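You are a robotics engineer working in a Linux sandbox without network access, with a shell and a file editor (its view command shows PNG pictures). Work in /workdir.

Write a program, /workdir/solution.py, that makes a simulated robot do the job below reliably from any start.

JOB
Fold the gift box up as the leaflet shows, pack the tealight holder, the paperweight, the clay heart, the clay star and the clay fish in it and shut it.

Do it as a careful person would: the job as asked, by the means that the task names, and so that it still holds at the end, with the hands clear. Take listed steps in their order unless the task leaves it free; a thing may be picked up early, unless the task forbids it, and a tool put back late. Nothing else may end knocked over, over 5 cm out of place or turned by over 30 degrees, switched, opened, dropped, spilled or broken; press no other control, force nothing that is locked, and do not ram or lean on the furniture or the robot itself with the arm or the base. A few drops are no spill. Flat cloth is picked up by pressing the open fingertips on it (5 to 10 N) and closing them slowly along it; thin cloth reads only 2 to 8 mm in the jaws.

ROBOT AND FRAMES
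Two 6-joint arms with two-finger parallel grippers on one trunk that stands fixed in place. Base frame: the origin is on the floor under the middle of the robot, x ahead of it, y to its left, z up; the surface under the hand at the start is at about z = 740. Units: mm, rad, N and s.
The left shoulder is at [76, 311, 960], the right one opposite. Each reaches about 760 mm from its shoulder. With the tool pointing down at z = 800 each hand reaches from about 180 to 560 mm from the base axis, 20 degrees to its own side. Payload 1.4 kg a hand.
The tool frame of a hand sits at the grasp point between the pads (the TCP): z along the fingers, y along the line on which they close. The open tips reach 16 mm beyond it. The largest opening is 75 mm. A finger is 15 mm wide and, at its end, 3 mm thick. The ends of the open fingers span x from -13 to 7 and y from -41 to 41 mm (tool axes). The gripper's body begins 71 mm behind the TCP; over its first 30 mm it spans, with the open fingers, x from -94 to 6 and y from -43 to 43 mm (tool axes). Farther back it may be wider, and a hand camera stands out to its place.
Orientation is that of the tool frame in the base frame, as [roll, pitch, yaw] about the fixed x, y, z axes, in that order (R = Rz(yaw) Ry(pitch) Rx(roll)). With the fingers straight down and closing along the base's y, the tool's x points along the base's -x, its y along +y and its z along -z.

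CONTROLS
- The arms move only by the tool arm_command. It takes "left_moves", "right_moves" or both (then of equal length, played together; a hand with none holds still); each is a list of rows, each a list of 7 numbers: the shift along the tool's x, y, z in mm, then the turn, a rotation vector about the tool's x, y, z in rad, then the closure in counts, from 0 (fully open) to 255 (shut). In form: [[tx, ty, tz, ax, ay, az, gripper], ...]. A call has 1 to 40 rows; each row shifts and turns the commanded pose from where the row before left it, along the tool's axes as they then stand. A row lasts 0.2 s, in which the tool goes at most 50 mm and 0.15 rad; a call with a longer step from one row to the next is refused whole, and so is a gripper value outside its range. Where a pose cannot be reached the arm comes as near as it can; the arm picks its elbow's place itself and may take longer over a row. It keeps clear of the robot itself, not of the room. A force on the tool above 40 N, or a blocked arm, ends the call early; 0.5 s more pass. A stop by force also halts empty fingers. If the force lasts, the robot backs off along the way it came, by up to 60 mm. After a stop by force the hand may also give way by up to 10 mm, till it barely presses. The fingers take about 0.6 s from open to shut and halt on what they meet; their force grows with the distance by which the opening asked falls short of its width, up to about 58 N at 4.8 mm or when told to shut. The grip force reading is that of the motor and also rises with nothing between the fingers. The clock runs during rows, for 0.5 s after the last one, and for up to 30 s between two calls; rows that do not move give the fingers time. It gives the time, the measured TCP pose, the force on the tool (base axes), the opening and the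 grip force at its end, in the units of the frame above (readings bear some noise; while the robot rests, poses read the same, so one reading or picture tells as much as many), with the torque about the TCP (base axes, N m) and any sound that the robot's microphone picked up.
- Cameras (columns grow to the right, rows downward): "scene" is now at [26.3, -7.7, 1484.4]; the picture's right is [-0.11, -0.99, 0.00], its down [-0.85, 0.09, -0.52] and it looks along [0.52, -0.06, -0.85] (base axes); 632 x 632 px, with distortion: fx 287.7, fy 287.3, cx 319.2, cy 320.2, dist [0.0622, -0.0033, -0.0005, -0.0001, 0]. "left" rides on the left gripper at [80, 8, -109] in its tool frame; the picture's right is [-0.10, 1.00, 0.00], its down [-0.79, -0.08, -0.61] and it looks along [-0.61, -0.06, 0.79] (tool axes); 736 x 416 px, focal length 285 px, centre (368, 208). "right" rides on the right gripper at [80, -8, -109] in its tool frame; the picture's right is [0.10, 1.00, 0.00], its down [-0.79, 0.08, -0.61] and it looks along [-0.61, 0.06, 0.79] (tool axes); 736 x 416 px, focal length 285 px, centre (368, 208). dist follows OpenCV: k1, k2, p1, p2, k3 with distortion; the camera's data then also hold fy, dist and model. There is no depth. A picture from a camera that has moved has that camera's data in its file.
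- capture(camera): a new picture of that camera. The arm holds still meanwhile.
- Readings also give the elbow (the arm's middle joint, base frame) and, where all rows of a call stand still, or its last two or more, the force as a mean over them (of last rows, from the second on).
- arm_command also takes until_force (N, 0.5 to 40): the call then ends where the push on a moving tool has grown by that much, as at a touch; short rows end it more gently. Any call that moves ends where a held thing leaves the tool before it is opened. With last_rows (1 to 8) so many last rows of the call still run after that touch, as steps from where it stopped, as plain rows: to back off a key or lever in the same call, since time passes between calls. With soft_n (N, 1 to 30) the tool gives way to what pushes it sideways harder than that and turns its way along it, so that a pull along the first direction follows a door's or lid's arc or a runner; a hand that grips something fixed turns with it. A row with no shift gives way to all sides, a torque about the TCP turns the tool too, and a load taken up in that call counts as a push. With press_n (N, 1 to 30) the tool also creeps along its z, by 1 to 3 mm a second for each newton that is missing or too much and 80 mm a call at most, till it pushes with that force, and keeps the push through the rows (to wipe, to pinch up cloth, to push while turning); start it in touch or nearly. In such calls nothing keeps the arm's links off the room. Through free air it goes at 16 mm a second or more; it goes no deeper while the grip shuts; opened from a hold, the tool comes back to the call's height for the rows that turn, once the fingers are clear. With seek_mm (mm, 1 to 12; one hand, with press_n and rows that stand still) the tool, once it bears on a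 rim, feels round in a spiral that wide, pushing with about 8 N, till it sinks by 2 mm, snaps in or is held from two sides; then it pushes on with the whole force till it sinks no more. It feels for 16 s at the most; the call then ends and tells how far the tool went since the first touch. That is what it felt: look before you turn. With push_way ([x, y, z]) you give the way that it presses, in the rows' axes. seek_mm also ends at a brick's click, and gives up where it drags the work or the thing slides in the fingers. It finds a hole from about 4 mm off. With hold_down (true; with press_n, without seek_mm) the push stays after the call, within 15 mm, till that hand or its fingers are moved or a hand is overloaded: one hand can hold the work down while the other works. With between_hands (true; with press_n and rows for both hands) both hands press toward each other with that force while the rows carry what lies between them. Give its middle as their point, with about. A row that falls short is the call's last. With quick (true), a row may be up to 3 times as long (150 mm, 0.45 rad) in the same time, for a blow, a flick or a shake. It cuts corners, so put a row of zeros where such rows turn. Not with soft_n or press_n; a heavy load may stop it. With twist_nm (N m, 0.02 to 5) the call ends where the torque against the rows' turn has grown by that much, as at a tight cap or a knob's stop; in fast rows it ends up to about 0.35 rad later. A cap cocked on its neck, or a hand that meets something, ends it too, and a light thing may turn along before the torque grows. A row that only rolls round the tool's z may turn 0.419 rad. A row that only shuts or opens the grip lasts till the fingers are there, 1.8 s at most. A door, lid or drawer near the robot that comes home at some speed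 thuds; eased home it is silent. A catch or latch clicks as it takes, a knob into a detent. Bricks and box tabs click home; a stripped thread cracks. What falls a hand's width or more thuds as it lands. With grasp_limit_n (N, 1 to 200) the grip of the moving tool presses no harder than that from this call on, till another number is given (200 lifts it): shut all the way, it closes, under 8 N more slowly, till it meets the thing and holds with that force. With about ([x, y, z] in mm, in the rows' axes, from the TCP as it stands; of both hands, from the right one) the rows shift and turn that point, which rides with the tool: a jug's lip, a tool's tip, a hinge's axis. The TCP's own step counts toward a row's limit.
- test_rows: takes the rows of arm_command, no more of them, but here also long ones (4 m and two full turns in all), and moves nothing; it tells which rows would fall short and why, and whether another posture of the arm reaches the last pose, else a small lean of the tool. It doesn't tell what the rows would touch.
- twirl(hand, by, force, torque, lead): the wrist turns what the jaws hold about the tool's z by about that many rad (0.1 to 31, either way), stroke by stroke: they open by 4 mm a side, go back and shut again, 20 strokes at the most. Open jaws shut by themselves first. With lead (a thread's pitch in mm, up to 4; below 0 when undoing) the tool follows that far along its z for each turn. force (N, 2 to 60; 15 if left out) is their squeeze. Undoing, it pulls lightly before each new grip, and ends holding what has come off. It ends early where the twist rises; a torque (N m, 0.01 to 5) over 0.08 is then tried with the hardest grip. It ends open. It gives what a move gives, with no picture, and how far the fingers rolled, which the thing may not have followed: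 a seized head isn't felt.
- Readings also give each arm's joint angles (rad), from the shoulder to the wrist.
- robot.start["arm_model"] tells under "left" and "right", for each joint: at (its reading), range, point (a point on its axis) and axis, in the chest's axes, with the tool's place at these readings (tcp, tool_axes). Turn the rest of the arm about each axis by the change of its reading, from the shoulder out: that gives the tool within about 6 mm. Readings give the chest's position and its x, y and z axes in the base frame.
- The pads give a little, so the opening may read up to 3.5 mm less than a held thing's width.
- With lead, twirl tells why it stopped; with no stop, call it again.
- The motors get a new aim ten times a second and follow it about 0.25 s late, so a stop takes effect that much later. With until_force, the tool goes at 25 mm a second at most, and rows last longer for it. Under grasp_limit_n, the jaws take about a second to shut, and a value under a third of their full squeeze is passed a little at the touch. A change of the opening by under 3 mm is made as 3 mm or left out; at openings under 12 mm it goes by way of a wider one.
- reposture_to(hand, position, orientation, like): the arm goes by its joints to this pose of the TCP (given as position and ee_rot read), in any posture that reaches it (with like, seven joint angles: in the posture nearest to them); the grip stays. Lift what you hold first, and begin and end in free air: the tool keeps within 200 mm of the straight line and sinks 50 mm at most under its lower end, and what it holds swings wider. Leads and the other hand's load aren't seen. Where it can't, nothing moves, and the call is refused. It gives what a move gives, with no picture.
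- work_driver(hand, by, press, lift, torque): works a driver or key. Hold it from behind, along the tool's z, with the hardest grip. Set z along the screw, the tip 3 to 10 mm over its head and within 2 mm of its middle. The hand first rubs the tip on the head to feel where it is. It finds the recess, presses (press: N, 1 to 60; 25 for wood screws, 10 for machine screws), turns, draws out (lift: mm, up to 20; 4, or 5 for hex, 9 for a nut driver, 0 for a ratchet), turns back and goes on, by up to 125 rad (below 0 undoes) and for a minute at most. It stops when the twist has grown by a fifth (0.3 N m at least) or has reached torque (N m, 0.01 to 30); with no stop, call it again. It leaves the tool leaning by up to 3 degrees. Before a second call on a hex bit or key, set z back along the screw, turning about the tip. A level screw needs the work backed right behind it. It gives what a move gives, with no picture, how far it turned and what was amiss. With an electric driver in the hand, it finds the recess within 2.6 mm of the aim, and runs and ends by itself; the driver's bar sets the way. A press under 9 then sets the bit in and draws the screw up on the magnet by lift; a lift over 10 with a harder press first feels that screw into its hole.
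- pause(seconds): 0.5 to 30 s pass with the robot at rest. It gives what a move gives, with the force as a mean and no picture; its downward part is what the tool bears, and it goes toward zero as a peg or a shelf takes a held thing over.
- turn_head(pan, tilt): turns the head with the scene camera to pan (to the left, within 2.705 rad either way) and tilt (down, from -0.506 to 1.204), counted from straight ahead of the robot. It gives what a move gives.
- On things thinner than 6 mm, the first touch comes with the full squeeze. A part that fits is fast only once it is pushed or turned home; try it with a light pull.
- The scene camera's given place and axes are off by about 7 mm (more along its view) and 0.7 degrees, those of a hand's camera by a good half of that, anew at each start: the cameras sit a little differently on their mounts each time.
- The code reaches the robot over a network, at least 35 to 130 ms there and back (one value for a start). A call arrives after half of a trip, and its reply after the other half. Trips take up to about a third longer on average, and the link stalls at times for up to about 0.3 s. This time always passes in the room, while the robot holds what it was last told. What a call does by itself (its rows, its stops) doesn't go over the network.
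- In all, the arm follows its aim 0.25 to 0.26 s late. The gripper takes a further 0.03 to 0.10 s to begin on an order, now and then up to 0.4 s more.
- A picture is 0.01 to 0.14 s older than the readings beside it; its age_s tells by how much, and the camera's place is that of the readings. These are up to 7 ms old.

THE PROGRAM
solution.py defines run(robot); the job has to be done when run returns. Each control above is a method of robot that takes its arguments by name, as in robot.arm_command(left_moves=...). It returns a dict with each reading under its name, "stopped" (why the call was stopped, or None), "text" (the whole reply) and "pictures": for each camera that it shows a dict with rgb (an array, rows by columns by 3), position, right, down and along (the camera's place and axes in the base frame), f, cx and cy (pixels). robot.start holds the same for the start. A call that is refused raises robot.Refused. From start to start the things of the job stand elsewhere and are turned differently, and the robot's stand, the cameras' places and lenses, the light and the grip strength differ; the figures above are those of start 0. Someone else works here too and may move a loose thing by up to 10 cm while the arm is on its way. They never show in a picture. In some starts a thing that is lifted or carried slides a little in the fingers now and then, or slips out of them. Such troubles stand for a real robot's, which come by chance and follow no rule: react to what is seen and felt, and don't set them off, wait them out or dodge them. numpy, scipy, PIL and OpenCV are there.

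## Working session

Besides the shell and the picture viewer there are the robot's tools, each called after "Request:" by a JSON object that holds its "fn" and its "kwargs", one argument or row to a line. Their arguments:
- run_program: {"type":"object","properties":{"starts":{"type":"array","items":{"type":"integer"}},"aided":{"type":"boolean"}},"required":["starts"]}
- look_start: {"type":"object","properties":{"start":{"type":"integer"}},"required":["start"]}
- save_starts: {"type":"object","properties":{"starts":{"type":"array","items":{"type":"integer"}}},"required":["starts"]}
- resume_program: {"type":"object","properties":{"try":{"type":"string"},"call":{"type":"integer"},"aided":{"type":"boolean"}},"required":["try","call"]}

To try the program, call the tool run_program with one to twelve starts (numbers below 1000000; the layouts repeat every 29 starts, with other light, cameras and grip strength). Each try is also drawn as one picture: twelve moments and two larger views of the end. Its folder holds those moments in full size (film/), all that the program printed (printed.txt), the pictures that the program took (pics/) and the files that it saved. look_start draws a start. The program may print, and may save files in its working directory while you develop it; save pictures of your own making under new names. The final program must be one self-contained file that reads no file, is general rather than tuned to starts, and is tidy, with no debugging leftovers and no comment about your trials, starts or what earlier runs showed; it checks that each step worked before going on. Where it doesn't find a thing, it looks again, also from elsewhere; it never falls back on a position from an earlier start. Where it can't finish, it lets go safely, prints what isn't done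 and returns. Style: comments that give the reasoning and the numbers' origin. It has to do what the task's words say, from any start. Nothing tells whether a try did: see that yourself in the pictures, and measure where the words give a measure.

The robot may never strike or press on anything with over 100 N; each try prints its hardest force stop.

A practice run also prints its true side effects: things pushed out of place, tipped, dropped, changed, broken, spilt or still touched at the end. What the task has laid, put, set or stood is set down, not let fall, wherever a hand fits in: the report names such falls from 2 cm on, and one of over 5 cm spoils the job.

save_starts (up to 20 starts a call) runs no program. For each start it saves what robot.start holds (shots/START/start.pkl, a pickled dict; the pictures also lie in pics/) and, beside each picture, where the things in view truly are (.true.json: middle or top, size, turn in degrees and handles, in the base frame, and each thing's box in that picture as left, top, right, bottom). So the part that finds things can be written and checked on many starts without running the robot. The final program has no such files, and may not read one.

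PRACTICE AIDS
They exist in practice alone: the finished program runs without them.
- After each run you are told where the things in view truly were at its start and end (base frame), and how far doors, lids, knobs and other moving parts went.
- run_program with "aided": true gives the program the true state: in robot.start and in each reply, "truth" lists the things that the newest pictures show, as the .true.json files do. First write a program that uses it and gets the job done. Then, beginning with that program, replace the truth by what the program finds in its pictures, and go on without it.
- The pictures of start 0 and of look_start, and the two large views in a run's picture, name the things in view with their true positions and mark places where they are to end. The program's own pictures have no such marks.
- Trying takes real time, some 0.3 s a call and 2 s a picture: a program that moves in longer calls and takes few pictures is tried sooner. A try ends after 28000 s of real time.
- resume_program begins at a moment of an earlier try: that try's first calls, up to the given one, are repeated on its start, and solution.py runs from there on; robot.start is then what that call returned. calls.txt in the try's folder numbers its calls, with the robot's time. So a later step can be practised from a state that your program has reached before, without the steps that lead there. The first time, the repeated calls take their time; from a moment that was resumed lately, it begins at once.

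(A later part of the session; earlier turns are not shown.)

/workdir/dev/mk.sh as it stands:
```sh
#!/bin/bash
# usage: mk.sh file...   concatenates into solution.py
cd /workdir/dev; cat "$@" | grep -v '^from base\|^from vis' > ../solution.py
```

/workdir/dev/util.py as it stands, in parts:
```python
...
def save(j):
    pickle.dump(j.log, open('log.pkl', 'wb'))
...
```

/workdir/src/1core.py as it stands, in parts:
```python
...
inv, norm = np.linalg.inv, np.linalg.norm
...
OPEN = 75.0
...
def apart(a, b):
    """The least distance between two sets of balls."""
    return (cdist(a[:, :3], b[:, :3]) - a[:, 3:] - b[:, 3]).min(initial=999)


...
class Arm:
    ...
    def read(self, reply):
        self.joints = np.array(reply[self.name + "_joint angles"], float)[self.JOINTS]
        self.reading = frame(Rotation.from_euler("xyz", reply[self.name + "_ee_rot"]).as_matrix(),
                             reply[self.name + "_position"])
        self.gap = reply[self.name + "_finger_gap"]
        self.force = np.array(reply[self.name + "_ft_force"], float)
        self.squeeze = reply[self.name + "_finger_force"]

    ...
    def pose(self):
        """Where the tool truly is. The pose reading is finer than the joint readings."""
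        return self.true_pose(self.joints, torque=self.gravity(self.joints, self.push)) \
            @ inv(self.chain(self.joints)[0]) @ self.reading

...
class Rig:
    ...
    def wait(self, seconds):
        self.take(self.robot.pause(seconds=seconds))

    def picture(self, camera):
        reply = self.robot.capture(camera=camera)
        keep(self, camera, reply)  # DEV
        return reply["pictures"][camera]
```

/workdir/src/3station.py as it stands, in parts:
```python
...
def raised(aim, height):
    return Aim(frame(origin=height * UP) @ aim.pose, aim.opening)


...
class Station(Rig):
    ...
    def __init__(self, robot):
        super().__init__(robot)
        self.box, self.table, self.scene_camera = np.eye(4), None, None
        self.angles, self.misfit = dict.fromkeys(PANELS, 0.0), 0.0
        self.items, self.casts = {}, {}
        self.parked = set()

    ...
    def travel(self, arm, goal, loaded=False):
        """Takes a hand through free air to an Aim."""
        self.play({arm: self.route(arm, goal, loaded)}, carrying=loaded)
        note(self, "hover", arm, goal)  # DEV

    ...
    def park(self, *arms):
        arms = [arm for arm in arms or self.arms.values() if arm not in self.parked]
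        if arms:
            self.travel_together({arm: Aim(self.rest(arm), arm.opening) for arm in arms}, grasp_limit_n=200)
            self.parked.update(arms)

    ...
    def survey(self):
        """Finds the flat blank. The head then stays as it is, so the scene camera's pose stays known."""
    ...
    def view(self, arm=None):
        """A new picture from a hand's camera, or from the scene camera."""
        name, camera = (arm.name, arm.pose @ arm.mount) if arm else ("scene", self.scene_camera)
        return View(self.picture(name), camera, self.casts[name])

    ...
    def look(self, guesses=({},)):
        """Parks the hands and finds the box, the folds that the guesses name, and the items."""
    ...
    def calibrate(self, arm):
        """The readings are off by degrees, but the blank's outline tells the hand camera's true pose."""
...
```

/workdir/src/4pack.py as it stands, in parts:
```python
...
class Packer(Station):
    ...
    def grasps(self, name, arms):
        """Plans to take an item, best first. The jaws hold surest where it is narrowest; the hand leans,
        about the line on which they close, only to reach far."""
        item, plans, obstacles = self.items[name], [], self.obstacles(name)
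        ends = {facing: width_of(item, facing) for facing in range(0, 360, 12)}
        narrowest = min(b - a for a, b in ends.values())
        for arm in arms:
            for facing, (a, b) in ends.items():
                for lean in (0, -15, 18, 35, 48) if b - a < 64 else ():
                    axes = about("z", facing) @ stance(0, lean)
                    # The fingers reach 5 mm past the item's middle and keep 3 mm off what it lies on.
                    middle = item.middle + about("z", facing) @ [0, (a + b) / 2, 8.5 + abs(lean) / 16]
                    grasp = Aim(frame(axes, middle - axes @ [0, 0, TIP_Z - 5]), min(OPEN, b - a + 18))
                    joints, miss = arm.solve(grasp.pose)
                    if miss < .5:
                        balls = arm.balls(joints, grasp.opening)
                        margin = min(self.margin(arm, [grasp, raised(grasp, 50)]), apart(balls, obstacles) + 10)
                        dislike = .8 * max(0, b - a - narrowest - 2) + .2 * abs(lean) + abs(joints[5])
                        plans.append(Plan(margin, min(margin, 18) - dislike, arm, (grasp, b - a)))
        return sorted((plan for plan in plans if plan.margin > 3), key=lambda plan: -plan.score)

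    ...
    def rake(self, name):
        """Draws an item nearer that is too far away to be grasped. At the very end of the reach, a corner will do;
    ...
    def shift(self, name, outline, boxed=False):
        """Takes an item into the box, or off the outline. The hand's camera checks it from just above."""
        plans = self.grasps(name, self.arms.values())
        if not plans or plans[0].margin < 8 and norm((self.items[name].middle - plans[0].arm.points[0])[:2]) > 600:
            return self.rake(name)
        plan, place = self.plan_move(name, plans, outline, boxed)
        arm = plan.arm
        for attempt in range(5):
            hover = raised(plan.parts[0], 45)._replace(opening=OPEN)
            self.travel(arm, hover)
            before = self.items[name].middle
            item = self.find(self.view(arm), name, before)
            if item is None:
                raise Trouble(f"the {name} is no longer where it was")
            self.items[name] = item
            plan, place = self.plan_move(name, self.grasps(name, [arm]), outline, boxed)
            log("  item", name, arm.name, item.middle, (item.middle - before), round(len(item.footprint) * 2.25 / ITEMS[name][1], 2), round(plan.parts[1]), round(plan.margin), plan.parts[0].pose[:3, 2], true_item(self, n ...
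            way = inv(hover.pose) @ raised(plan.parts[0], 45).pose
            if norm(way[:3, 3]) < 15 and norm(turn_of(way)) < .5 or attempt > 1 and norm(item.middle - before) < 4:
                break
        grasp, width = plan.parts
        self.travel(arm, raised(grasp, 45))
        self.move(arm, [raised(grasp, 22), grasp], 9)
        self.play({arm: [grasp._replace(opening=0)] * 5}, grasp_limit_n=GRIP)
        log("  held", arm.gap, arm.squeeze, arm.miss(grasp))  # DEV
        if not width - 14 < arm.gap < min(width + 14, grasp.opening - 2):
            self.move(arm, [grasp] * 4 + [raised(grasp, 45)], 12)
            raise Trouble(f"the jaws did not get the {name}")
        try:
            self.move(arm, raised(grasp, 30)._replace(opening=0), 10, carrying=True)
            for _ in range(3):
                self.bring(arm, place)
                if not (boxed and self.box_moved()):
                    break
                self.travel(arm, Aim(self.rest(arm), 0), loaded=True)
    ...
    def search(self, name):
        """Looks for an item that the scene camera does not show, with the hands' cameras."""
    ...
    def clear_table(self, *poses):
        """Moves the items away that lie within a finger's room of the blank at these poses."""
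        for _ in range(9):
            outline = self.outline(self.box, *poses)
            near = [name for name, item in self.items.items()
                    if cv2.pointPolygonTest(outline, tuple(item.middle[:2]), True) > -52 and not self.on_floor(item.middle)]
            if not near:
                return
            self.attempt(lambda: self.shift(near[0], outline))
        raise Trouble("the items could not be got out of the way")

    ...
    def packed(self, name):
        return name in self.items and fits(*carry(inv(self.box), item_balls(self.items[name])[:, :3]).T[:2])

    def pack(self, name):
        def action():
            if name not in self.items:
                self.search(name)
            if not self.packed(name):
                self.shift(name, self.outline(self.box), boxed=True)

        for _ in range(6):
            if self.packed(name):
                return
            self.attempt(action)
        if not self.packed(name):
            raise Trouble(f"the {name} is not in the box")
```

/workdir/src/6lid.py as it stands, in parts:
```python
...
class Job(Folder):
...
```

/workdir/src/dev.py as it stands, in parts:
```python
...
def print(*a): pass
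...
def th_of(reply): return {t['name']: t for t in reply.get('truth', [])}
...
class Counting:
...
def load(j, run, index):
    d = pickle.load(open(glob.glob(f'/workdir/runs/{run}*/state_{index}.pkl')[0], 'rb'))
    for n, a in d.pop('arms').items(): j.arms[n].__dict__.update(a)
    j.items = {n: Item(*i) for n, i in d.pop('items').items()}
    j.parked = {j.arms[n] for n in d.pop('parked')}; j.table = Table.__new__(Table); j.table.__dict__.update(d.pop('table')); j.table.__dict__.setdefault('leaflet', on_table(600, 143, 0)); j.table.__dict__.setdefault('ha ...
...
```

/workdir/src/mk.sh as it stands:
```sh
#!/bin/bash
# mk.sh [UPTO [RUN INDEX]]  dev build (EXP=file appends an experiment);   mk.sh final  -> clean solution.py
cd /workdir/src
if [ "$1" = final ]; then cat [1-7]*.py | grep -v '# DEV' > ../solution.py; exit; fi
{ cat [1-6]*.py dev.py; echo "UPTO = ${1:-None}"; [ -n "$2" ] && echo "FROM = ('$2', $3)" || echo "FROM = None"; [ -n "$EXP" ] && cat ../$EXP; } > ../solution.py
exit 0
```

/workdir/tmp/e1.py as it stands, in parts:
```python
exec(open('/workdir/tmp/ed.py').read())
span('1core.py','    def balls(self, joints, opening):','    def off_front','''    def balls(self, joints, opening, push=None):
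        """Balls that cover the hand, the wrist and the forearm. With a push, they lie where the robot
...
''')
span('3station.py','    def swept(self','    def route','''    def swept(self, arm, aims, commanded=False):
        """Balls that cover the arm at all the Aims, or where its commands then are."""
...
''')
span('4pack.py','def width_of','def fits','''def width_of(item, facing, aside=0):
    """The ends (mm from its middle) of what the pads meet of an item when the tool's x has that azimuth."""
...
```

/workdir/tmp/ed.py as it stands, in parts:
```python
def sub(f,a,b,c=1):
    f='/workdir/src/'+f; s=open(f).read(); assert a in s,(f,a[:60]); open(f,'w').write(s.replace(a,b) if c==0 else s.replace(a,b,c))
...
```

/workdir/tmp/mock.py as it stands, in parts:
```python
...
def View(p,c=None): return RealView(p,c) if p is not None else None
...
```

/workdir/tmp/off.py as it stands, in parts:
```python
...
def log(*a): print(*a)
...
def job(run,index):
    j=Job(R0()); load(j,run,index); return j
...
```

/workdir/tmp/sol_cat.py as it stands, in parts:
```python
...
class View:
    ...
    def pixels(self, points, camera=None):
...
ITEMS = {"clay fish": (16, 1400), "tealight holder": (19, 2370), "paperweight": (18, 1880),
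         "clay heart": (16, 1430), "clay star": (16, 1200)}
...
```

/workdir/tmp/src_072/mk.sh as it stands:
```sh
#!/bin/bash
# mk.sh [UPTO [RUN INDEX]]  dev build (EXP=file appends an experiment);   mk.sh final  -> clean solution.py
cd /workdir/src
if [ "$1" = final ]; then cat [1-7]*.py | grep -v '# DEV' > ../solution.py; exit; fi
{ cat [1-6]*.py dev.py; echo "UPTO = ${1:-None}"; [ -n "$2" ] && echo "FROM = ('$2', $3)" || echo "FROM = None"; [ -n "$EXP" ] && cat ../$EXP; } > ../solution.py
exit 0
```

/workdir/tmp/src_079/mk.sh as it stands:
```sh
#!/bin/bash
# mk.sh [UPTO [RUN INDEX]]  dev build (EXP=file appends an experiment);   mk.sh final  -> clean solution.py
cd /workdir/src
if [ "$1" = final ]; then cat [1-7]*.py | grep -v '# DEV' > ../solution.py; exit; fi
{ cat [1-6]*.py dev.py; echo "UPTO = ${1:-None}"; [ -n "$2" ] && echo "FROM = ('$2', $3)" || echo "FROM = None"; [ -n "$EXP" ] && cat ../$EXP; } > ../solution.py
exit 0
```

```bash
cd /workdir && ls runs/085_start363/pics/*left.png | tail -9 | tr '\n' ' '; python - <<'E'
from PIL import Image
import glob
f=sorted(glob.glob('runs/085_start363/pics/*left.png'))[-9:]
W=Image.new('RGB',(1500,840))
for i,n in enumerate(f):
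    W.paste(Image.open(n).resize((500,280),Image.LANCZOS),(i%3*500,i//3*280))
W.save('tmp/v.png')
E
cat tmp/off.py; sed -n '/== 15/,/== 16/p' runs/085_start363/out.txt | cut -c1-220; sed -n '/== 19/,/== 20/p' runs/085_start334/out.txt | cut -c1-220; sed -n '/== 15/,/== 16/p' runs/085_start347/out.txt | cut -c1-250
```

```text
runs/085_start363/pics/532_left.png runs/085_start363/pics/542_left.png runs/085_start363/pics/544_left.png runs/085_start363/pics/550_left.png runs/085_start363/pics/560_left.png runs/085_start363/pics/562_left.png runs/085_start363/pics/568_left.png runs/085_start363/pics/570_left.png runs/085_start363/pics/576_left.png """helpers: a Job rebuilt offline from a state file"""
import pickle, glob, sys
src = ''.join(open(f).read() for f in sorted(glob.glob('/workdir/src/[1-6]*.py'))) + open('/workdir/src/dev.py').read().replace('def print(*a): pass','')
exec(compile(src,'sol','exec'))
def log(*a): print(*a)
class R0:
    class Refused(Exception): pass
    def __init__(s): s.start=pickle.load(open(sorted(glob.glob('/workdir/shots/*/start.pkl'))[0],'rb')); s.n=0
def job(run,index):
    j=Job(R0()); load(j,run,index); return j
def lead(arm,aim):
    q=arm.solve(aim.pose,None,aim.push)[0]; w=arm.wound(q,aim.push)-q; sh=norm(arm.lasting(aim).push)/(norm(aim.push)+1e-9); a,b=arm.chain(q)[0],arm.chain(q+w)[0]
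    return f"dist {norm(a[:3,3]-b[:3,3]):.0f} ang {norm(turn_of(inv(a)@b)):.2f} share {sh:.2f} lead {np.round(w*100)} q {np.round(q*10)}"
== 15 pack the clay fish (call 423, 1153 s, real 1460, near 49)
  rake clay fish [764.4 234.2 740. ] 9 (-10, 10) [783.  214.3 750. ] [ 0.8 -0.4 -0.4]
  lead left 62 [-1.8  0.9 -1.5] [-0.8 -0.3  2.4]
    raked l miss [ -7.1   2.2 -30. ]  gap 0.0 37.7    
 look 1184 box [378.6  12.6] -0.7 err [-1.1 -0.1] 0.3 fit 0.000 
    hover l miss [ -1.5   1.7 -11.1]  gap 75.0 0.1    
  item clay fish left [689.1 268.2 740. ] [-2.8 -0.7  0. ] 1.22 61 12 [ 0.7  0.2 -0.7] err [-2.6 -0.5]
    hover l miss [10.  -0.  11.9]  gap 75.0 0.2    
  held 23.4 16.8 [ 0.5  1.3 -3. ]
TROUBLE the jaws did not get the clay fish
 look 1213 box [378.6  12.6] -0.7 err [-1.1 -0.1] 0.3 fit 0.000 
  rake clay fish [708.7 279.1 740. ] 15 (0,) [753.7 277.7 750. ] [ 0.9 -0.  -0.5]
    raked l miss [-3.  -3.5 -1.1]  gap 0.0 34.5    
 look 1237 box [378.6  12.6] -0.7 err [-1.1 -0.1] 0.3 fit 0.000 
  item clay fish left [620.7 288.8 740. ] [-0.5 -0.8  0. ] 1.37 38 30 [ 0.6  0.1 -0.8] err [-0.   0.1]
  held 35.4 19.2 [-0.7 -0.3 -1.4]
  down 35.4 [ 0.7  0.7 -4.1]
 look 1270 box [378.6  12.6] -0.7 err [-1.1 -0.2] 0.3 fit 0.000 
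== 16 pack the tealight holder (call 456, 1270 s, real 1614, near 287)
== 19 pack the clay star (call 549, 1544 s, real 1915, near 358)
  item clay star left [716.9 333.1 740. ] [1.8 1.7 0. ] 1.38 50 15 [ 0.7 -0.  -0.7] err [3.2 1.1]
  held 31.2 18.8 [-2.6  0.  -1.8]
TROUBLE the jaws did not get the clay star
 look 1581 box [388.8  10.8] -0.5 err [ 0.2 -0.3] -0.5 fit 0.000 
  rake clay star [727.  332.4 740. ] 15 (0,) [759.9 334.  750. ] [ 0.8  0.  -0.6]
    raked l miss [-4.6  1.8 -6.1]  gap 0.0 37.2    
 look 1606 box [388.8  10.8] -0.5 err [ 0.1 -0.3] -0.5 fit 0.000 
  item clay star left [639.6 325.6 740. ] [0.5 1.5 0. ] 1.32 47 29 [ 0.6 -0.  -0.8] err [1.9 1.5]
  held 50.6 18.3 [-0.6  1.2 -1.2]
  down 50.6 [ 1.1  1.7 -3.5]
 look 1642 box [388.6  10.8] -0.5 err [-0.1 -0.3] -0.5 fit 0.000 
== 20 shut the box (call 576, 1642 s, real 2034, near 360)
== 15 pack the clay fish (call 390, 1082 s, real 1348, near 35)
  item clay fish left [416.2 326.3 740. ] [69.2  5.4  0. ] 1.29 38 47 [ 0.  0. -1.] err [0.9 0.3]
  item clay fish left [415.8 323.9 740. ] [-0.3 -2.4  0. ] 1.35 39 53 [ 0.  0. -1.] err [ 0.6 -2.1]
  held 32.2 16.7 [ 0.7 -2.1  0.5]
  lead left 217 [0. 0. 0.] [ 1.2 -1.  -0.6]
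  lead right 5 [0. 0. 0.] [ 1.  -0.8  0.9]
  !! 1103.8 stopped in row 8 (left hand): the held thing left the tool; the commanded pose is now the measured one []
TROUBLE stopped in row 8 (left hand): the held thing left the tool; the commanded pose is now the measured one
 look 1112 box [393.8  15.6] 0.3 err [-0.4 -0.4] -0.7 fit 0.000 
  item clay fish left [440.2 225.7 740. ] [-0.6 -0.3  0. ] 1.31 38 54 [ 0.  0. -1.] err [-0.  -1.3]
  held 31.7 16.3 [0.2 1.  0. ]
  down 30.4 [ 2.5 -1.1 -0.1]
 look 1144 box [393.9  15.6] 0.3 err [-0.3 -0.4] -0.7 fit 0.000 
== 16 pack the tealight holder (call 416, 1144 s, real 1420, near 324)
```

View /workdir/tmp/v.png

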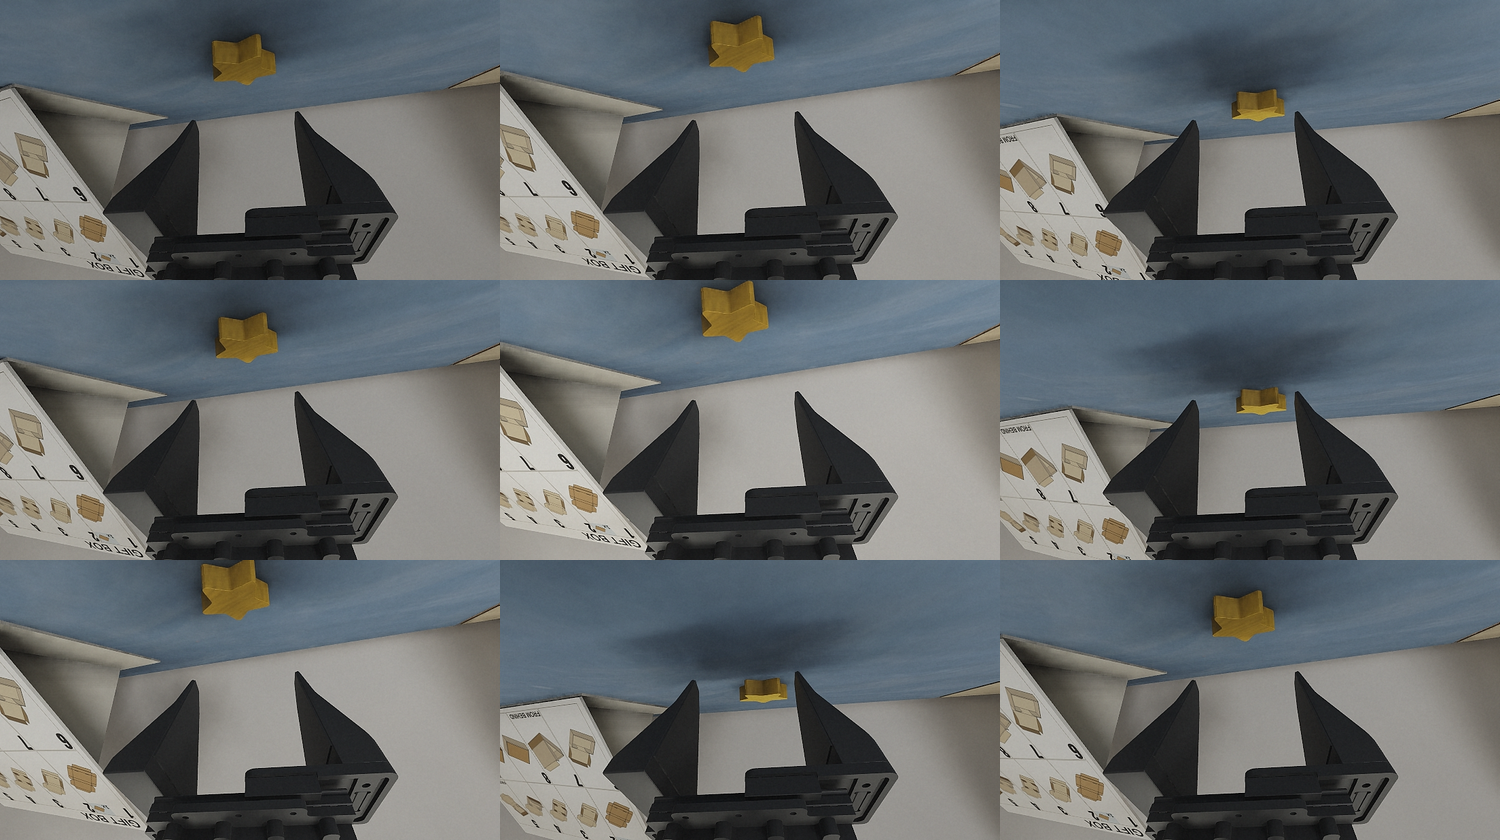

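```bash
cd /workdir && cat > tmp/q.py <<'E'
exec(open('/workdir/tmp/off.py').read())
import sys
L=pickle.load(open('runs/085_start363/log.pkl','rb'))
j=job('085_start363',19)
print(L[-2][2].keys())
for c,s,r in L[-18:]:
    if c=='left':
        p=r['pictures'][c]; cam=s['state'][c]
        print(np.round(p['position']), cam[:3,3].round(), np.round(np.array(p['along'])*10,1), (cam[:3,2]*10).round(1), p.get('age_s'))
E
python tmp/q.py; sed -n '/^51[0-9]/p' runs/085_start363/calls.txt | cut -c1-150 | head -12
```

```text
dict_keys(['stopped', 'text', 'taken', 'truth', 'pictures'])
[370. 436. 922.] [357. 441. 917.] [ 3.8 -4.1 -8.3] [ 4.5 -4.1 -7.9] 0.03
[569. 371. 815.] [556. 378. 819.] [ 9.6 -2.5 -1.6] [ 9.6 -2.6 -0.8] 0.027
[580. 368. 818.] [568. 375. 821.] [ 9.6 -2.4 -1.6] [ 9.6 -2.6 -0.8] 0.028
[557. 372. 811.] [546. 380. 814.] [ 9.5 -2.5 -1.8] [ 9.6 -2.7 -0.9] 0.047
[577. 367. 819.] [565. 374. 823.] [ 9.6 -2.4 -1.6] [ 9.6 -2.6 -0.8] 0.026
[583. 366. 819.] [571. 373. 823.] [ 9.6 -2.5 -1.6] [ 9.6 -2.7 -0.7] 0.042
[550. 369. 804.] [539. 376. 809.] [ 9.5 -2.5 -1.9] [ 9.6 -2.7 -1. ] 0.039
[584. 364. 819.] [572. 371. 821.] [ 9.6 -2.4 -1.6] [ 9.6 -2.6 -0.7] 0.022
[545. 369. 805.] [534. 376. 810.] [ 9.5 -2.4 -1.9] [ 9.6 -2.6 -1. ] 0.042
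[581. 365. 818.] [570. 372. 823.] [ 9.6 -2.5 -1.6] [ 9.6 -2.6 -0.7] 0.041
510 1437.7 s capture
511 1440.2 s arm_command
512 1446.1 s arm_command
513 1446.9 s reposture_to
514 1446.9 s capture
515 1459.7 s arm_command
516 1459.8 s capture
517 1465.5 s arm_command
518 1467.3 s arm_command
519 1470.7 s arm_command
```

```bash
cd /workdir && cat > tmp/q.py <<'E'
exec(open('/workdir/tmp/off.py').read())
L=pickle.load(open('runs/085_start363/log.pkl','rb'))
j=job('085_start363',19)
for c,s,r in L[-17:]:
    if c=='left':
        p=r['pictures'][c]; cam=s['state'][c]; v=View(p,cam,j.casts['left'])
        t=th_of(r).get('clay star'); m=np.argwhere(cv2.erode(v.shows['clay star'].astype(np.uint8),np.ones((5,5)))[:220,250:]>0)
        print(t['centre'], v.pixels(np.array(t['centre'])+np.r_[j.off,0]).round(), m.mean(0)[::-1].round()+[250,0], len(m), r['taken'], cam[:3,3].round())
print(r['text'][:600])
E
python tmp/q.py; sed -n '/^50[0-9]/p' runs/085_start363/calls.txt | cut -c1-150 | head -12
```

```text
[696.0, 336.0, 748.0] [350.  93.] [356.  90.] 4216  [556. 378. 819.]
[705.0, 335.0, 748.0] [352.  87.] [353.  66.] 4799  [568. 375. 821.]
[705.0, 335.0, 748.0] [359. 120.] [379. 157.] 2168  [546. 380. 814.]
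[705.0, 335.0, 748.0] [355.  84.] [362.  86.] 4009  [565. 374. 823.]
[707.0, 330.0, 748.0] [344.  81.] [342.  48.] 5406  [571. 373. 823.]
[707.0, 330.0, 748.0] [363. 138.] [384. 180.] 1750  [539. 376. 809.]
[707.0, 330.0, 748.0] [348.  82.] [343.  43.] 5650  [572. 371. 821.]
[707.0, 330.0, 748.0] [362. 137.] [387. 194.] 1470  [534. 376. 810.]
[707.0, 330.0, 748.0] [348.  81.] [356.  84.] 4123  [570. 372. 823.]
taken
500 1402.5 s arm_command
501 1406.3 s arm_command
502 1408.7 s arm_command
503 1411.3 s arm_command
504 1416.7 s arm_command
505 1417.5 s reposture_to
506 1417.6 s capture
507 1430.4 s arm_command
508 1430.4 s capture
509 1437.6 s arm_command
```

```bash
cd /workdir && cat dev/x4.py | head -20; cat > dev/x5.py <<'E'
def run(robot):
    j = Job(Counting(robot)); j.survey(); j.calibrate(j.left); j.look()
    arm = j.left; name = 'clay star'
    def shot(tag):
        v = j.view(arm); t = th_of(j.shot).get(name)
        m = np.argwhere(cv2.erode(v.shows[name].astype(np.uint8), np.ones((5, 5)))[:220, 250:] > 0)
        log(tag, t and v.pixels(np.array(t['centre']) + np.r_[j.off, 0]).round(), m.mean(0)[::-1].round() + [250, 0], len(m), (arm.joints * 100).round(), (arm.aim_joints * 100).round(), arm.pose[:3, 3], v.picture['position'], v.picture['age_s'])
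    true = j.items[name]
    for rep in range(2):
        for dx in (8, -25):
            j.items[name] = true._replace(middle=true.middle + [dx, 0, 0])
            plans = j.grasps(name, [arm])
            if not plans: log('none'); continue
            j.travel(arm, raised(plans[0].parts[0], 45)._replace(opening=OPEN))
            shot('a'); shot('b'); j.wait(.5); shot('c'); j.wait(2); shot('d')
        j.park()
E
EXP=dev/x5.py src/mk.sh
```

```text
_route = Station.route
def route(self, arm, goal, loaded=False):
    rt = _route(self, arm, goal, loaded); q = arm.aim_joints
    log('route', arm.name, 'now', arm.joints.round(2).tolist())
    for aim in rt:
        q, m = arm.solve(aim.pose, q); log('     ', q.round(2).tolist(), round(m, 1), round(arm.room(q)), aim.pose[:3, 3])
    return rt
Station.route = route
_take = Rig.take
def take(self, reply):
    _take(self, reply)
    if reply['stopped']: log(reply['text'])
Rig.take = take
```

Request:
{"fn": "run_program", "kwargs": {
  "starts": [363],
  "aided": true
}}

```text
start 363: the program ran to its end; ended at 117 s after 55 calls; force stops 0; side effects: none; picture: runs/086_start363/film.png
truly, at the start (base frame, mm): gift box middle [484.0, 76.0, 741.0], turned 172.0 degrees; tealight holder middle [413.0, -497.0, 749.0], turned 97.0 degrees; gift box inside top [484.0, 74.0, 743.0], turned 172.0 degrees; paperweight middle [643.0, -338.0, 749.0], turned -160.0 degrees; clay heart middle [421.0, 387.0, 748.0], turned 126.0 degrees; clay star middle [701.0, 327.0, 748.0], turned 129.0 degrees; clay fish middle [768.0, 234.0, 748.0], turned -109.0 degrees; gift box lid flap middle [438.0, -243.0, 741.0], turned to 0.0 degrees (shut 90.0, open 0.0); gift box right lid wing middle [342.0,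 -129.0, 741.0], turned to 0.0 degrees (shut 90.0, open 0.0); gift box lid middle [453.0, -141.0, 741.0], turned to 0.0 degrees (shut 90.0, open 0.0); gift box right front ear middle [379.0, 204.0, 741.0], turned to -0.0 degrees (shut 90.0, open 0.0); gift box inner wall middle [508.0, 243.0, 741.0], turned to -0.0 degrees (shut 90.0, open 0.0)
truly, at the end (base frame, mm): gift box middle [484.0, 76.0, 741.0], turned 172.0 degrees; tealight holder middle [413.0, -497.0, 749.0], turned 97.0 degrees; gift box inside top [484.0, 74.0, 743.0], turned 172.0 degrees; paperweight middle [643.0, -338.0, 749.0], turned -160.0 degrees; clay heart middle [421.0, 387.0, 748.0], turned 126.0 degrees; clay star middle [701.0, 327.0, 748.0], turned 129.0 degrees; clay fish middle [768.0, 234.0, 748.0], turned -109.0 degrees; gift box lid flap middle [438.0, -243.0, 741.0], turned to 0.0 degrees (shut 90.0, open 0.0); gift box right front ear middle [379.0, 204.0, 741.0], turned to -0.0 degrees (shut 90.0, open 0.0); gift box inner wall middle [508.0, 243.0, 741.0], turned to -0.0 degrees (shut 90.0, open 0.0); gift box wall top middle [504.0, 215.0, 741.0], turned to -0.0 degrees (shut 90.0, open 0.0); gift box front wall middle [500.0, 187.0, 741.0], turned to -0.0 degrees (shut 90.0, open 0.0); gift box right lid wing middle [342.0, -129.0, 741.0], turned to 0.0 degrees (shut 90.0, open 0.0); gift box lid middle [453.0, -141.0, 741.0], turned to 0.0 degrees (shut 90.0, open 0.0)
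truly, parts that move: gift box lid flap turns from 90 (shut) to 0 (open) degrees: 0 at the start, 0 to 0 on the way, 0 at the end; gift box right lid wing turns from 90 (shut) to 0 (open) degrees: 0 at the start, 0 to 0 on the way, 0 at the end; gift box lid turns from 90 (shut) to 0 (open) degrees: 0 at the start, 0 to 0 on the way, 0 at the end; gift box right front ear turns from 90 (shut) to 0 (open) degrees: -0 at the start, -0 to -0 on the way, -0 at the end; gift box inner wall turns from 90 (shut) to 0 (open) degrees: -0 at the start, -0 to -0 on the way, -0 at the end; gift box wall top turns from 90 (shut) to 0 (open) degrees: -0 at the start, -0 to -0 on the way, -0 at the end; gift box front wall turns from 90 (shut) to 0 (open) degrees: -0 at the start, -0 to -0 on the way, -0 at the end; gift box right back ear turns from 90 (shut) to 0 (open) degrees: 0 at the start, 0 to 0 on the way, 0 at the end
```

```bash
cd /workdir && tail -22 runs/086*/out.txt | cut -c1-220
```

```text
[0.8 1.1 1.2 0.5 0.8 0.8 1.5 1.1 2.4 0.7] [ 0.1 -1.1  0.3 -6.2 -0.1 -1.3] [-30.4  -0.6   0.9] [ 4.3  1.5 -0.9]
 look 69 box [480.6  75.7] -8.2 err [0. 0.] -0.2 fit 0.000 
    hover l miss [-4.   0.4 -8.3]  gap 75.0 0.2    
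a [348.  64.] [354.  68.] 5141 [ -5. 130.  64.  46. 153.  -1.] [ -5. 129.  67.  45. 153.  -1.] [704.6 326.8 811.2] [581.5 333.3 819.4] 0.033
b [348.  64.] [356.  78.] 4768 [ -5. 130.  64.  46. 153.  -1.] [ -5. 129.  67.  45. 153.  -1.] [704.6 326.8 811.2] [579.9 333.4 818. ] 0.036
c [351.  86.] [357.  87.] 4438 [ -5. 129.  66.  45. 153.  -1.] [ -5. 129.  67.  45. 153.  -1.] [700.3 326.8 803.2] [578.6 333.3 816. ] 0.038
d [351.  86.] [357.  87.] 4450 [ -5. 129.  66.  45. 153.  -1.] [ -5. 129.  67.  45. 153.  -1.] [700.3 326.8 803.2] [578.6 333.3 816. ] 0.038
    hover l miss [3.7 1.1 8.7]  gap 75.0 0.0    
a [359. 131.] [369. 152.] 2195 [ -5. 110. 107.  25. 153.  -1.] [ -6. 109. 107.  24. 153.  -1.] [664.2 327.2 794.5] [542.  332.7 807.8] 0.023
b [359. 131.] [369. 151.] 2205 [ -5. 110. 107.  25. 153.  -1.] [ -6. 109. 107.  24. 153.  -1.] [664.2 327.2 794.5] [538.3 332.5 804.9] 0.046
c [360. 135.] [366. 131.] 2597 [ -5. 110. 108.  25. 153.  -1.] [ -6. 109. 107.  24. 153.  -1.] [662.6 326.7 792.6] [541.5 332.6 807.5] 0.038
d [360. 134.] [366. 130.] 2623 [ -5. 110. 108.  25. 153.  -1.] [ -6. 109. 107.  24. 153.  -1.] [662.9 326.7 793.1] [541.8 332.7 807.8] 0.038
    hover l miss [-4.9  0.  -6.8]  gap 75.0 0.0    
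a [348.  66.] [350.  51.] 5823 [ -5. 131.  61.  47. 153.  -1.] [ -5. 129.  67.  45. 153.  -1.] [705.6 327.  809.7] [584.  333.7 819.8] 0.033
b [348.  66.] [351.  60.] 5506 [ -5. 131.  61.  47. 153.  -1.] [ -5. 129.  67.  45. 153.  -1.] [705.6 327.  809.7] [584.4 334.1 819.8] 0.037
c [350.  91.] [357.  94.] 4292 [ -5. 131.  64.  46. 153.  -1.] [ -5. 129.  67.  45. 153.  -1.] [701.1 327.4 800.3] [579.3 333.8 813.3] 0.048
d [350.  91.] [357.  94.] 4300 [ -5. 131.  64.  46. 153.  -1.] [ -5. 129.  67.  45. 153.  -1.] [701.2 327.4 800.5] [579.3 333.7 813.3] 0.025
    hover l miss [ 5.8  1.2 12.5]  gap 75.0 0.0    
a [360. 138.] [369. 155.] 2138 [ -5. 110. 109.  24. 153.  -1.] [ -6. 109. 107.  24. 153.  -1.] [662.1 327.4 790.8] [543.8 333.3 807.9] 0.02
b [360. 138.] [368. 146.] 2296 [ -5. 110. 109.  24. 153.  -1.] [ -6. 109. 107.  24. 153.  -1.] [662.1 327.4 790.8] [541.2 332.9 806.2] 0.024
c [360. 136.] [366. 132.] 2560 [ -5. 110. 109.  24. 153.  -1.] [ -6. 109. 107.  24. 153.  -1.] [662.5 327.  791.6] [541.4 332.9 806.4] 0.025
d [360. 135.] [365. 131.] 2597 [ -5. 110. 109.  24. 153.  -1.] [ -6. 109. 107.  24. 153.  -1.] [662.8 327.1 792. ] [541.5 333.  806.6] 0.026
```

```bash
cd /workdir && python - <<'E'
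import glob,re,collections
C=collections.defaultdict(list)
for f in sorted(glob.glob('runs/0[78]*/out.txt')):
    L=[l for l in open(f).read().split('\n') if 'hover' not in l]
    for i,l in enumerate(L):
        if l.startswith('  held') and L[i-1].startswith('  item'):
            m=re.search(r'\] ([\d.]+) (\d+) (\d+) \[(.*?)\]',L[i-1]); z=float(m[4].split()[-1])
            C[z].append((L[i+1].startswith('TROUBLE'), L[i-1].split('[')[0][7:-6], int(m[2]), float(l.split()[1]), int(m[3])))
        if l.startswith('  rake'): print(f[5:17], l[7:60], [x[:75] for x in L[i+1:i+6] if x.startswith(('  item','  rake','TROU'))][:1])
for z,v in C.items(): print(z,len(v),[x[1:] for x in v if x[0]], [x[1:] for x in v if not x[0]] if z>-.75 else '')
E
```

```text
070_start15/ clay fish [763.5 227.1 740. ] 11.465663854568 [ 0.9 - ['  rake clay fish [763.7 227.6 740. ] 11.315494195745465 [ 0.9 -0.1 -0.5]']
070_start15/ clay fish [763.7 227.6 740. ] 11.315494195745465 [ 0. ['  rake clay fish [763.6 227.2 740. ] 11.342881838631982 [ 0.9 -0.1 -0.5]']
070_start15/ clay fish [763.6 227.2 740. ] 11.342881838631982 [ 0. ['  rake clay fish [764.  227.6 740. ] 11.10414554603419 [ 0.9 -0.1 -0.5]']
070_start15/ clay fish [764.  227.6 740. ] 11.10414554603419 [ 0.9 ['  rake clay fish [764.  227.6 740. ] 11.10414554603419 [ 0.9 -0.1 -0.5]']
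070_start15/ clay fish [764.  227.6 740. ] 11.10414554603419 [ 0.9 ['  rake clay fish [766.3 226.6 740. ] 9.004740417019603 [ 0.9 -0.1 -0.5]']
070_start15/ clay fish [766.3 226.6 740. ] 9.004740417019603 [ 0.9 ['TROUBLE stopped in row 21 (left hand): the arm was blocked (hand on somethi']
072_start19/ clay star [751.3 279.7 740. ] 22.4447976016156 [ 0.8  []
079_start10/ tealight holder [ 775.1 -295.   740. ] 12.23341331923 ['  item tealight holder right [ 678.7 -292.2  740. ] [-2.8 -0.7  0. ] 1.11 5']
080_start294 paperweight [ 745.7 -301.1  740. ] 21.337221826699466 ['  item paperweight right [ 655.8 -296.7  740. ] [2.2 0.3 0. ] 0.69 42 19 [ ']
080_start300 tealight holder [ 759.6 -302.9  740. ] 15.60632793021 ['  item tealight holder right [ 670.8 -266.8  740. ] [-2.1  0.6  0. ] 1.05 5']
080_start310 clay fish [752.6 159.6 740. ] 5.634754164012351 [ 0.9 ['  item clay fish left [664.7 179.6 740. ] [3.  3.6 0. ] 1.35 39 21 [ 0.7  0']
084_start334 clay fish [780.3 238.3 740. ] -44.77630924411495 [ 0. ['TROUBLE the clay fish is out of reach']
084_start334 clay fish [780.3 238.3 740. ] -44.77630924411495 [ 0. ['TROUBLE the clay fish is out of reach']
084_start334 clay fish [780.3 238.3 740. ] -44.77630924411495 [ 0. ['TROUBLE the clay fish is out of reach']
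084_start334 clay fish [780.3 238.3 740. ] -44.77630924411495 [ 0. ['TROUBLE the clay fish is out of reach']
084_start334 clay fish [780.3 238.3 740. ] -44.77630924411495 [ 0. ['TROUBLE the clay fish is out of reach']
084_start334 clay fish [780.  238.2 740. ] -44.64840216109025 [ 0. ['TROUBLE the clay fish is out of reach']
085_start323 paperweight [ 728.1 -311.   740. ] 15 (0,) [ 760.1 -3 ['  item paperweight right [ 640.1 -302.2  740. ] [3.6 2.4 0. ] 0.69 41 19 [ ']
085_start334 clay fish [780.3 238.3 740. ] 9 (-18, 18) [796.2 211. ['  item clay fish left [707.8 274.3 740. ] [5.7 2.9 0. ] 1.39 57 7 [ 0.7  0.']
085_start334 clay fish [723.8 282.4 740. ] 15 (0,) [770.5 281.1 75 ['  item clay fish left [633.2 289.2 740. ] [0.3 1.  0. ] 1.39 36 30 [ 0.6  0']
085_start334 clay star [727.  332.4 740. ] 15 (0,) [759.9 334.  75 ['  item clay star left [639.6 325.6 740. ] [0.5 1.5 0. ] 1.32 47 29 [ 0.6 -0']
085_start339 clay fish [757.8 163.4 740. ] 15 (0,) [794.  156.3 75 ['  item clay fish left [671.1 182.2 740. ] [1.6 1.8 0. ] 1.41 38 24 [ 0.7  0']
085_start363 clay fish [764.4 234.2 740. ] 9 (-10, 10) [783.  214. ['  item clay fish left [689.1 268.2 740. ] [-2.8 -0.7  0. ] 1.22 61 12 [ 0.7']
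085_start363 clay fish [708.7 279.1 740. ] 15 (0,) [753.7 277.7 75 ['  item clay fish left [620.7 288.8 740. ] [-0.5 -0.8  0. ] 1.37 38 30 [ 0.6']
-1.0 222 [] 
-0.7 26 [('clay star', 51, 31.3, 30), ('clay star', 39, 50.5, 35), ('clay star', 41, 50.5, 34), ('clay star', 49, 32.3, 31), ('clay star', 51, 32.3, 26), ('clay fish', 57, 25.7, 7), ('clay star', 50, 31.2, 15), ('clay fish', 61, 23.4, 12), ('clay star', 51, 30.7, 15), ('clay star', 50, 31.2, 3), ('clay star', 50, 31.2, 7)] [('clay star ', 36, 30.8, 14), ('clay fish', 43, 35.4, 28), ('clay star', 48, 46.6, 28), ('clay star ', 49, 47.1, 16), ('clay fish', 40, 34.8, 12), ('clay star', 50, 45.9, 34), ('clay heart', 47, 42.3, 26), ('clay star', 48, 46.0, 12), ('clay fish', 39, 32.7, 21), ('clay fish', 42, 35.2, 28), ('paperweight ', 46, 46.8, 26), ('clay star', 52, 51.0, 20), ('paperweight ', 41, 46.2, 20), ('clay star', 50, 47.0, 14), ('clay fish', 38, 33.5, 24)]
-0.8 20 [] 
```

```bash
cd /workdir && python - <<'E'
exec(open('tmp/ed.py').read())
sub('1core.py','''    def picture(self, camera):
''','''    def picture(self, camera):
        """A hand swings on after a move, more than the readings show; its picture is taken once it is still."""
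        for _ in range(6) if camera in self.arms else ():
            before = self.arms[camera].reading
            self.wait(.5)
            if norm((self.arms[camera].reading - before)[:3, 3]) < 1:
                break
''')
sub('4pack.py','''for lean in (0, -15, 18, 35, 48) if b - a < 64 else ():''','''for lean in (0, -15, 18, 35, 48) if b - a < min(64, narrowest + 14) else ():''')
sub('4pack.py','''        plans = self.grasps(name, self.arms.values())
        if not plans or plans[0].margin < 8 and norm((self.items[name].middle - plans[0].arm.points[0])[:2]) > 600:
            return self.rake(name)
''','''        plans = self.grasps(name, self.arms.values())
        self.tries[name] += 1
        # A far item is drawn nearer if its grasp has little room, or has not worked twice.
        far = plans and norm((self.items[name].middle - plans[0].arm.points[0])[:2]) > 580
        if not plans or far and (plans[0].margin < 8 or self.tries[name] % 3 == 0):
            return self.rake(name)
''')
sub('4pack.py','''        if not width - 14 < arm.gap < min(width + 14, grasp.opening - 2):
''','''        # The fingers may sink into the star's notches, which are 31 mm apart.
        if not (27 if name == "clay star" else width - 14) < arm.gap < min(width + 14, grasp.opening - 2):
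''')
sub('4pack.py','''        for _ in range(6):
            if self.packed(name):''','''        for _ in range(9):
            if self.packed(name):''')
sub('3station.py','''        self.items, self.casts = {}, {}
''','''        self.items, self.casts, self.tries = {}, {}, dict.fromkeys(ITEMS, 0)
''')
E
cat > dev/x5.py <<'E'
def run(robot):
    j = Job(Counting(robot)); j.survey(); j.calibrate(j.left); j.calibrate(j.right)
E
EXP=dev/x5.py src/mk.sh; for s in 363 322 343 334; do grep -A0 -E "^\[" runs/085_start$s/out.txt | head -2; done
```

```text
[0.6 1.2 1.  0.7 0.5 0.9 1.8 1.5 2.6 0.8] [ 0.1 -1.3  0.3 -6.2 -0.1 -1.4] [-30.1  -0.8   0.5] [ 4.1  1.5 -1. ]
--
[0.3 0.9 0.4 0.4 0.3 0.6 0.6 0.4 1.1 0.5] [-0.2  0.   0.1  0.7 -1.6 -0.4] [-6.4 -1.6 -2.7] [-3.7 -1.1  1.1]
--
[0.5 0.8 2.4 0.7 0.8 1.1 0.7 0.7 1.4 1.5] [ 0.8 -1.4 -0.1 -6.3  1.6  0.3] [-29.9  -0.4   0.1] [ 0.  -1.5  3. ]
--
[0.9 0.5 1.1 0.7 1.6 1.4 1.1 0.9 0.6 0.9] [ 0.2 -1.2  0.2 -6.3 -0.  -1.2] [-15.3   3.6   1. ] [ 2.4  0.2 -1. ]
--
```

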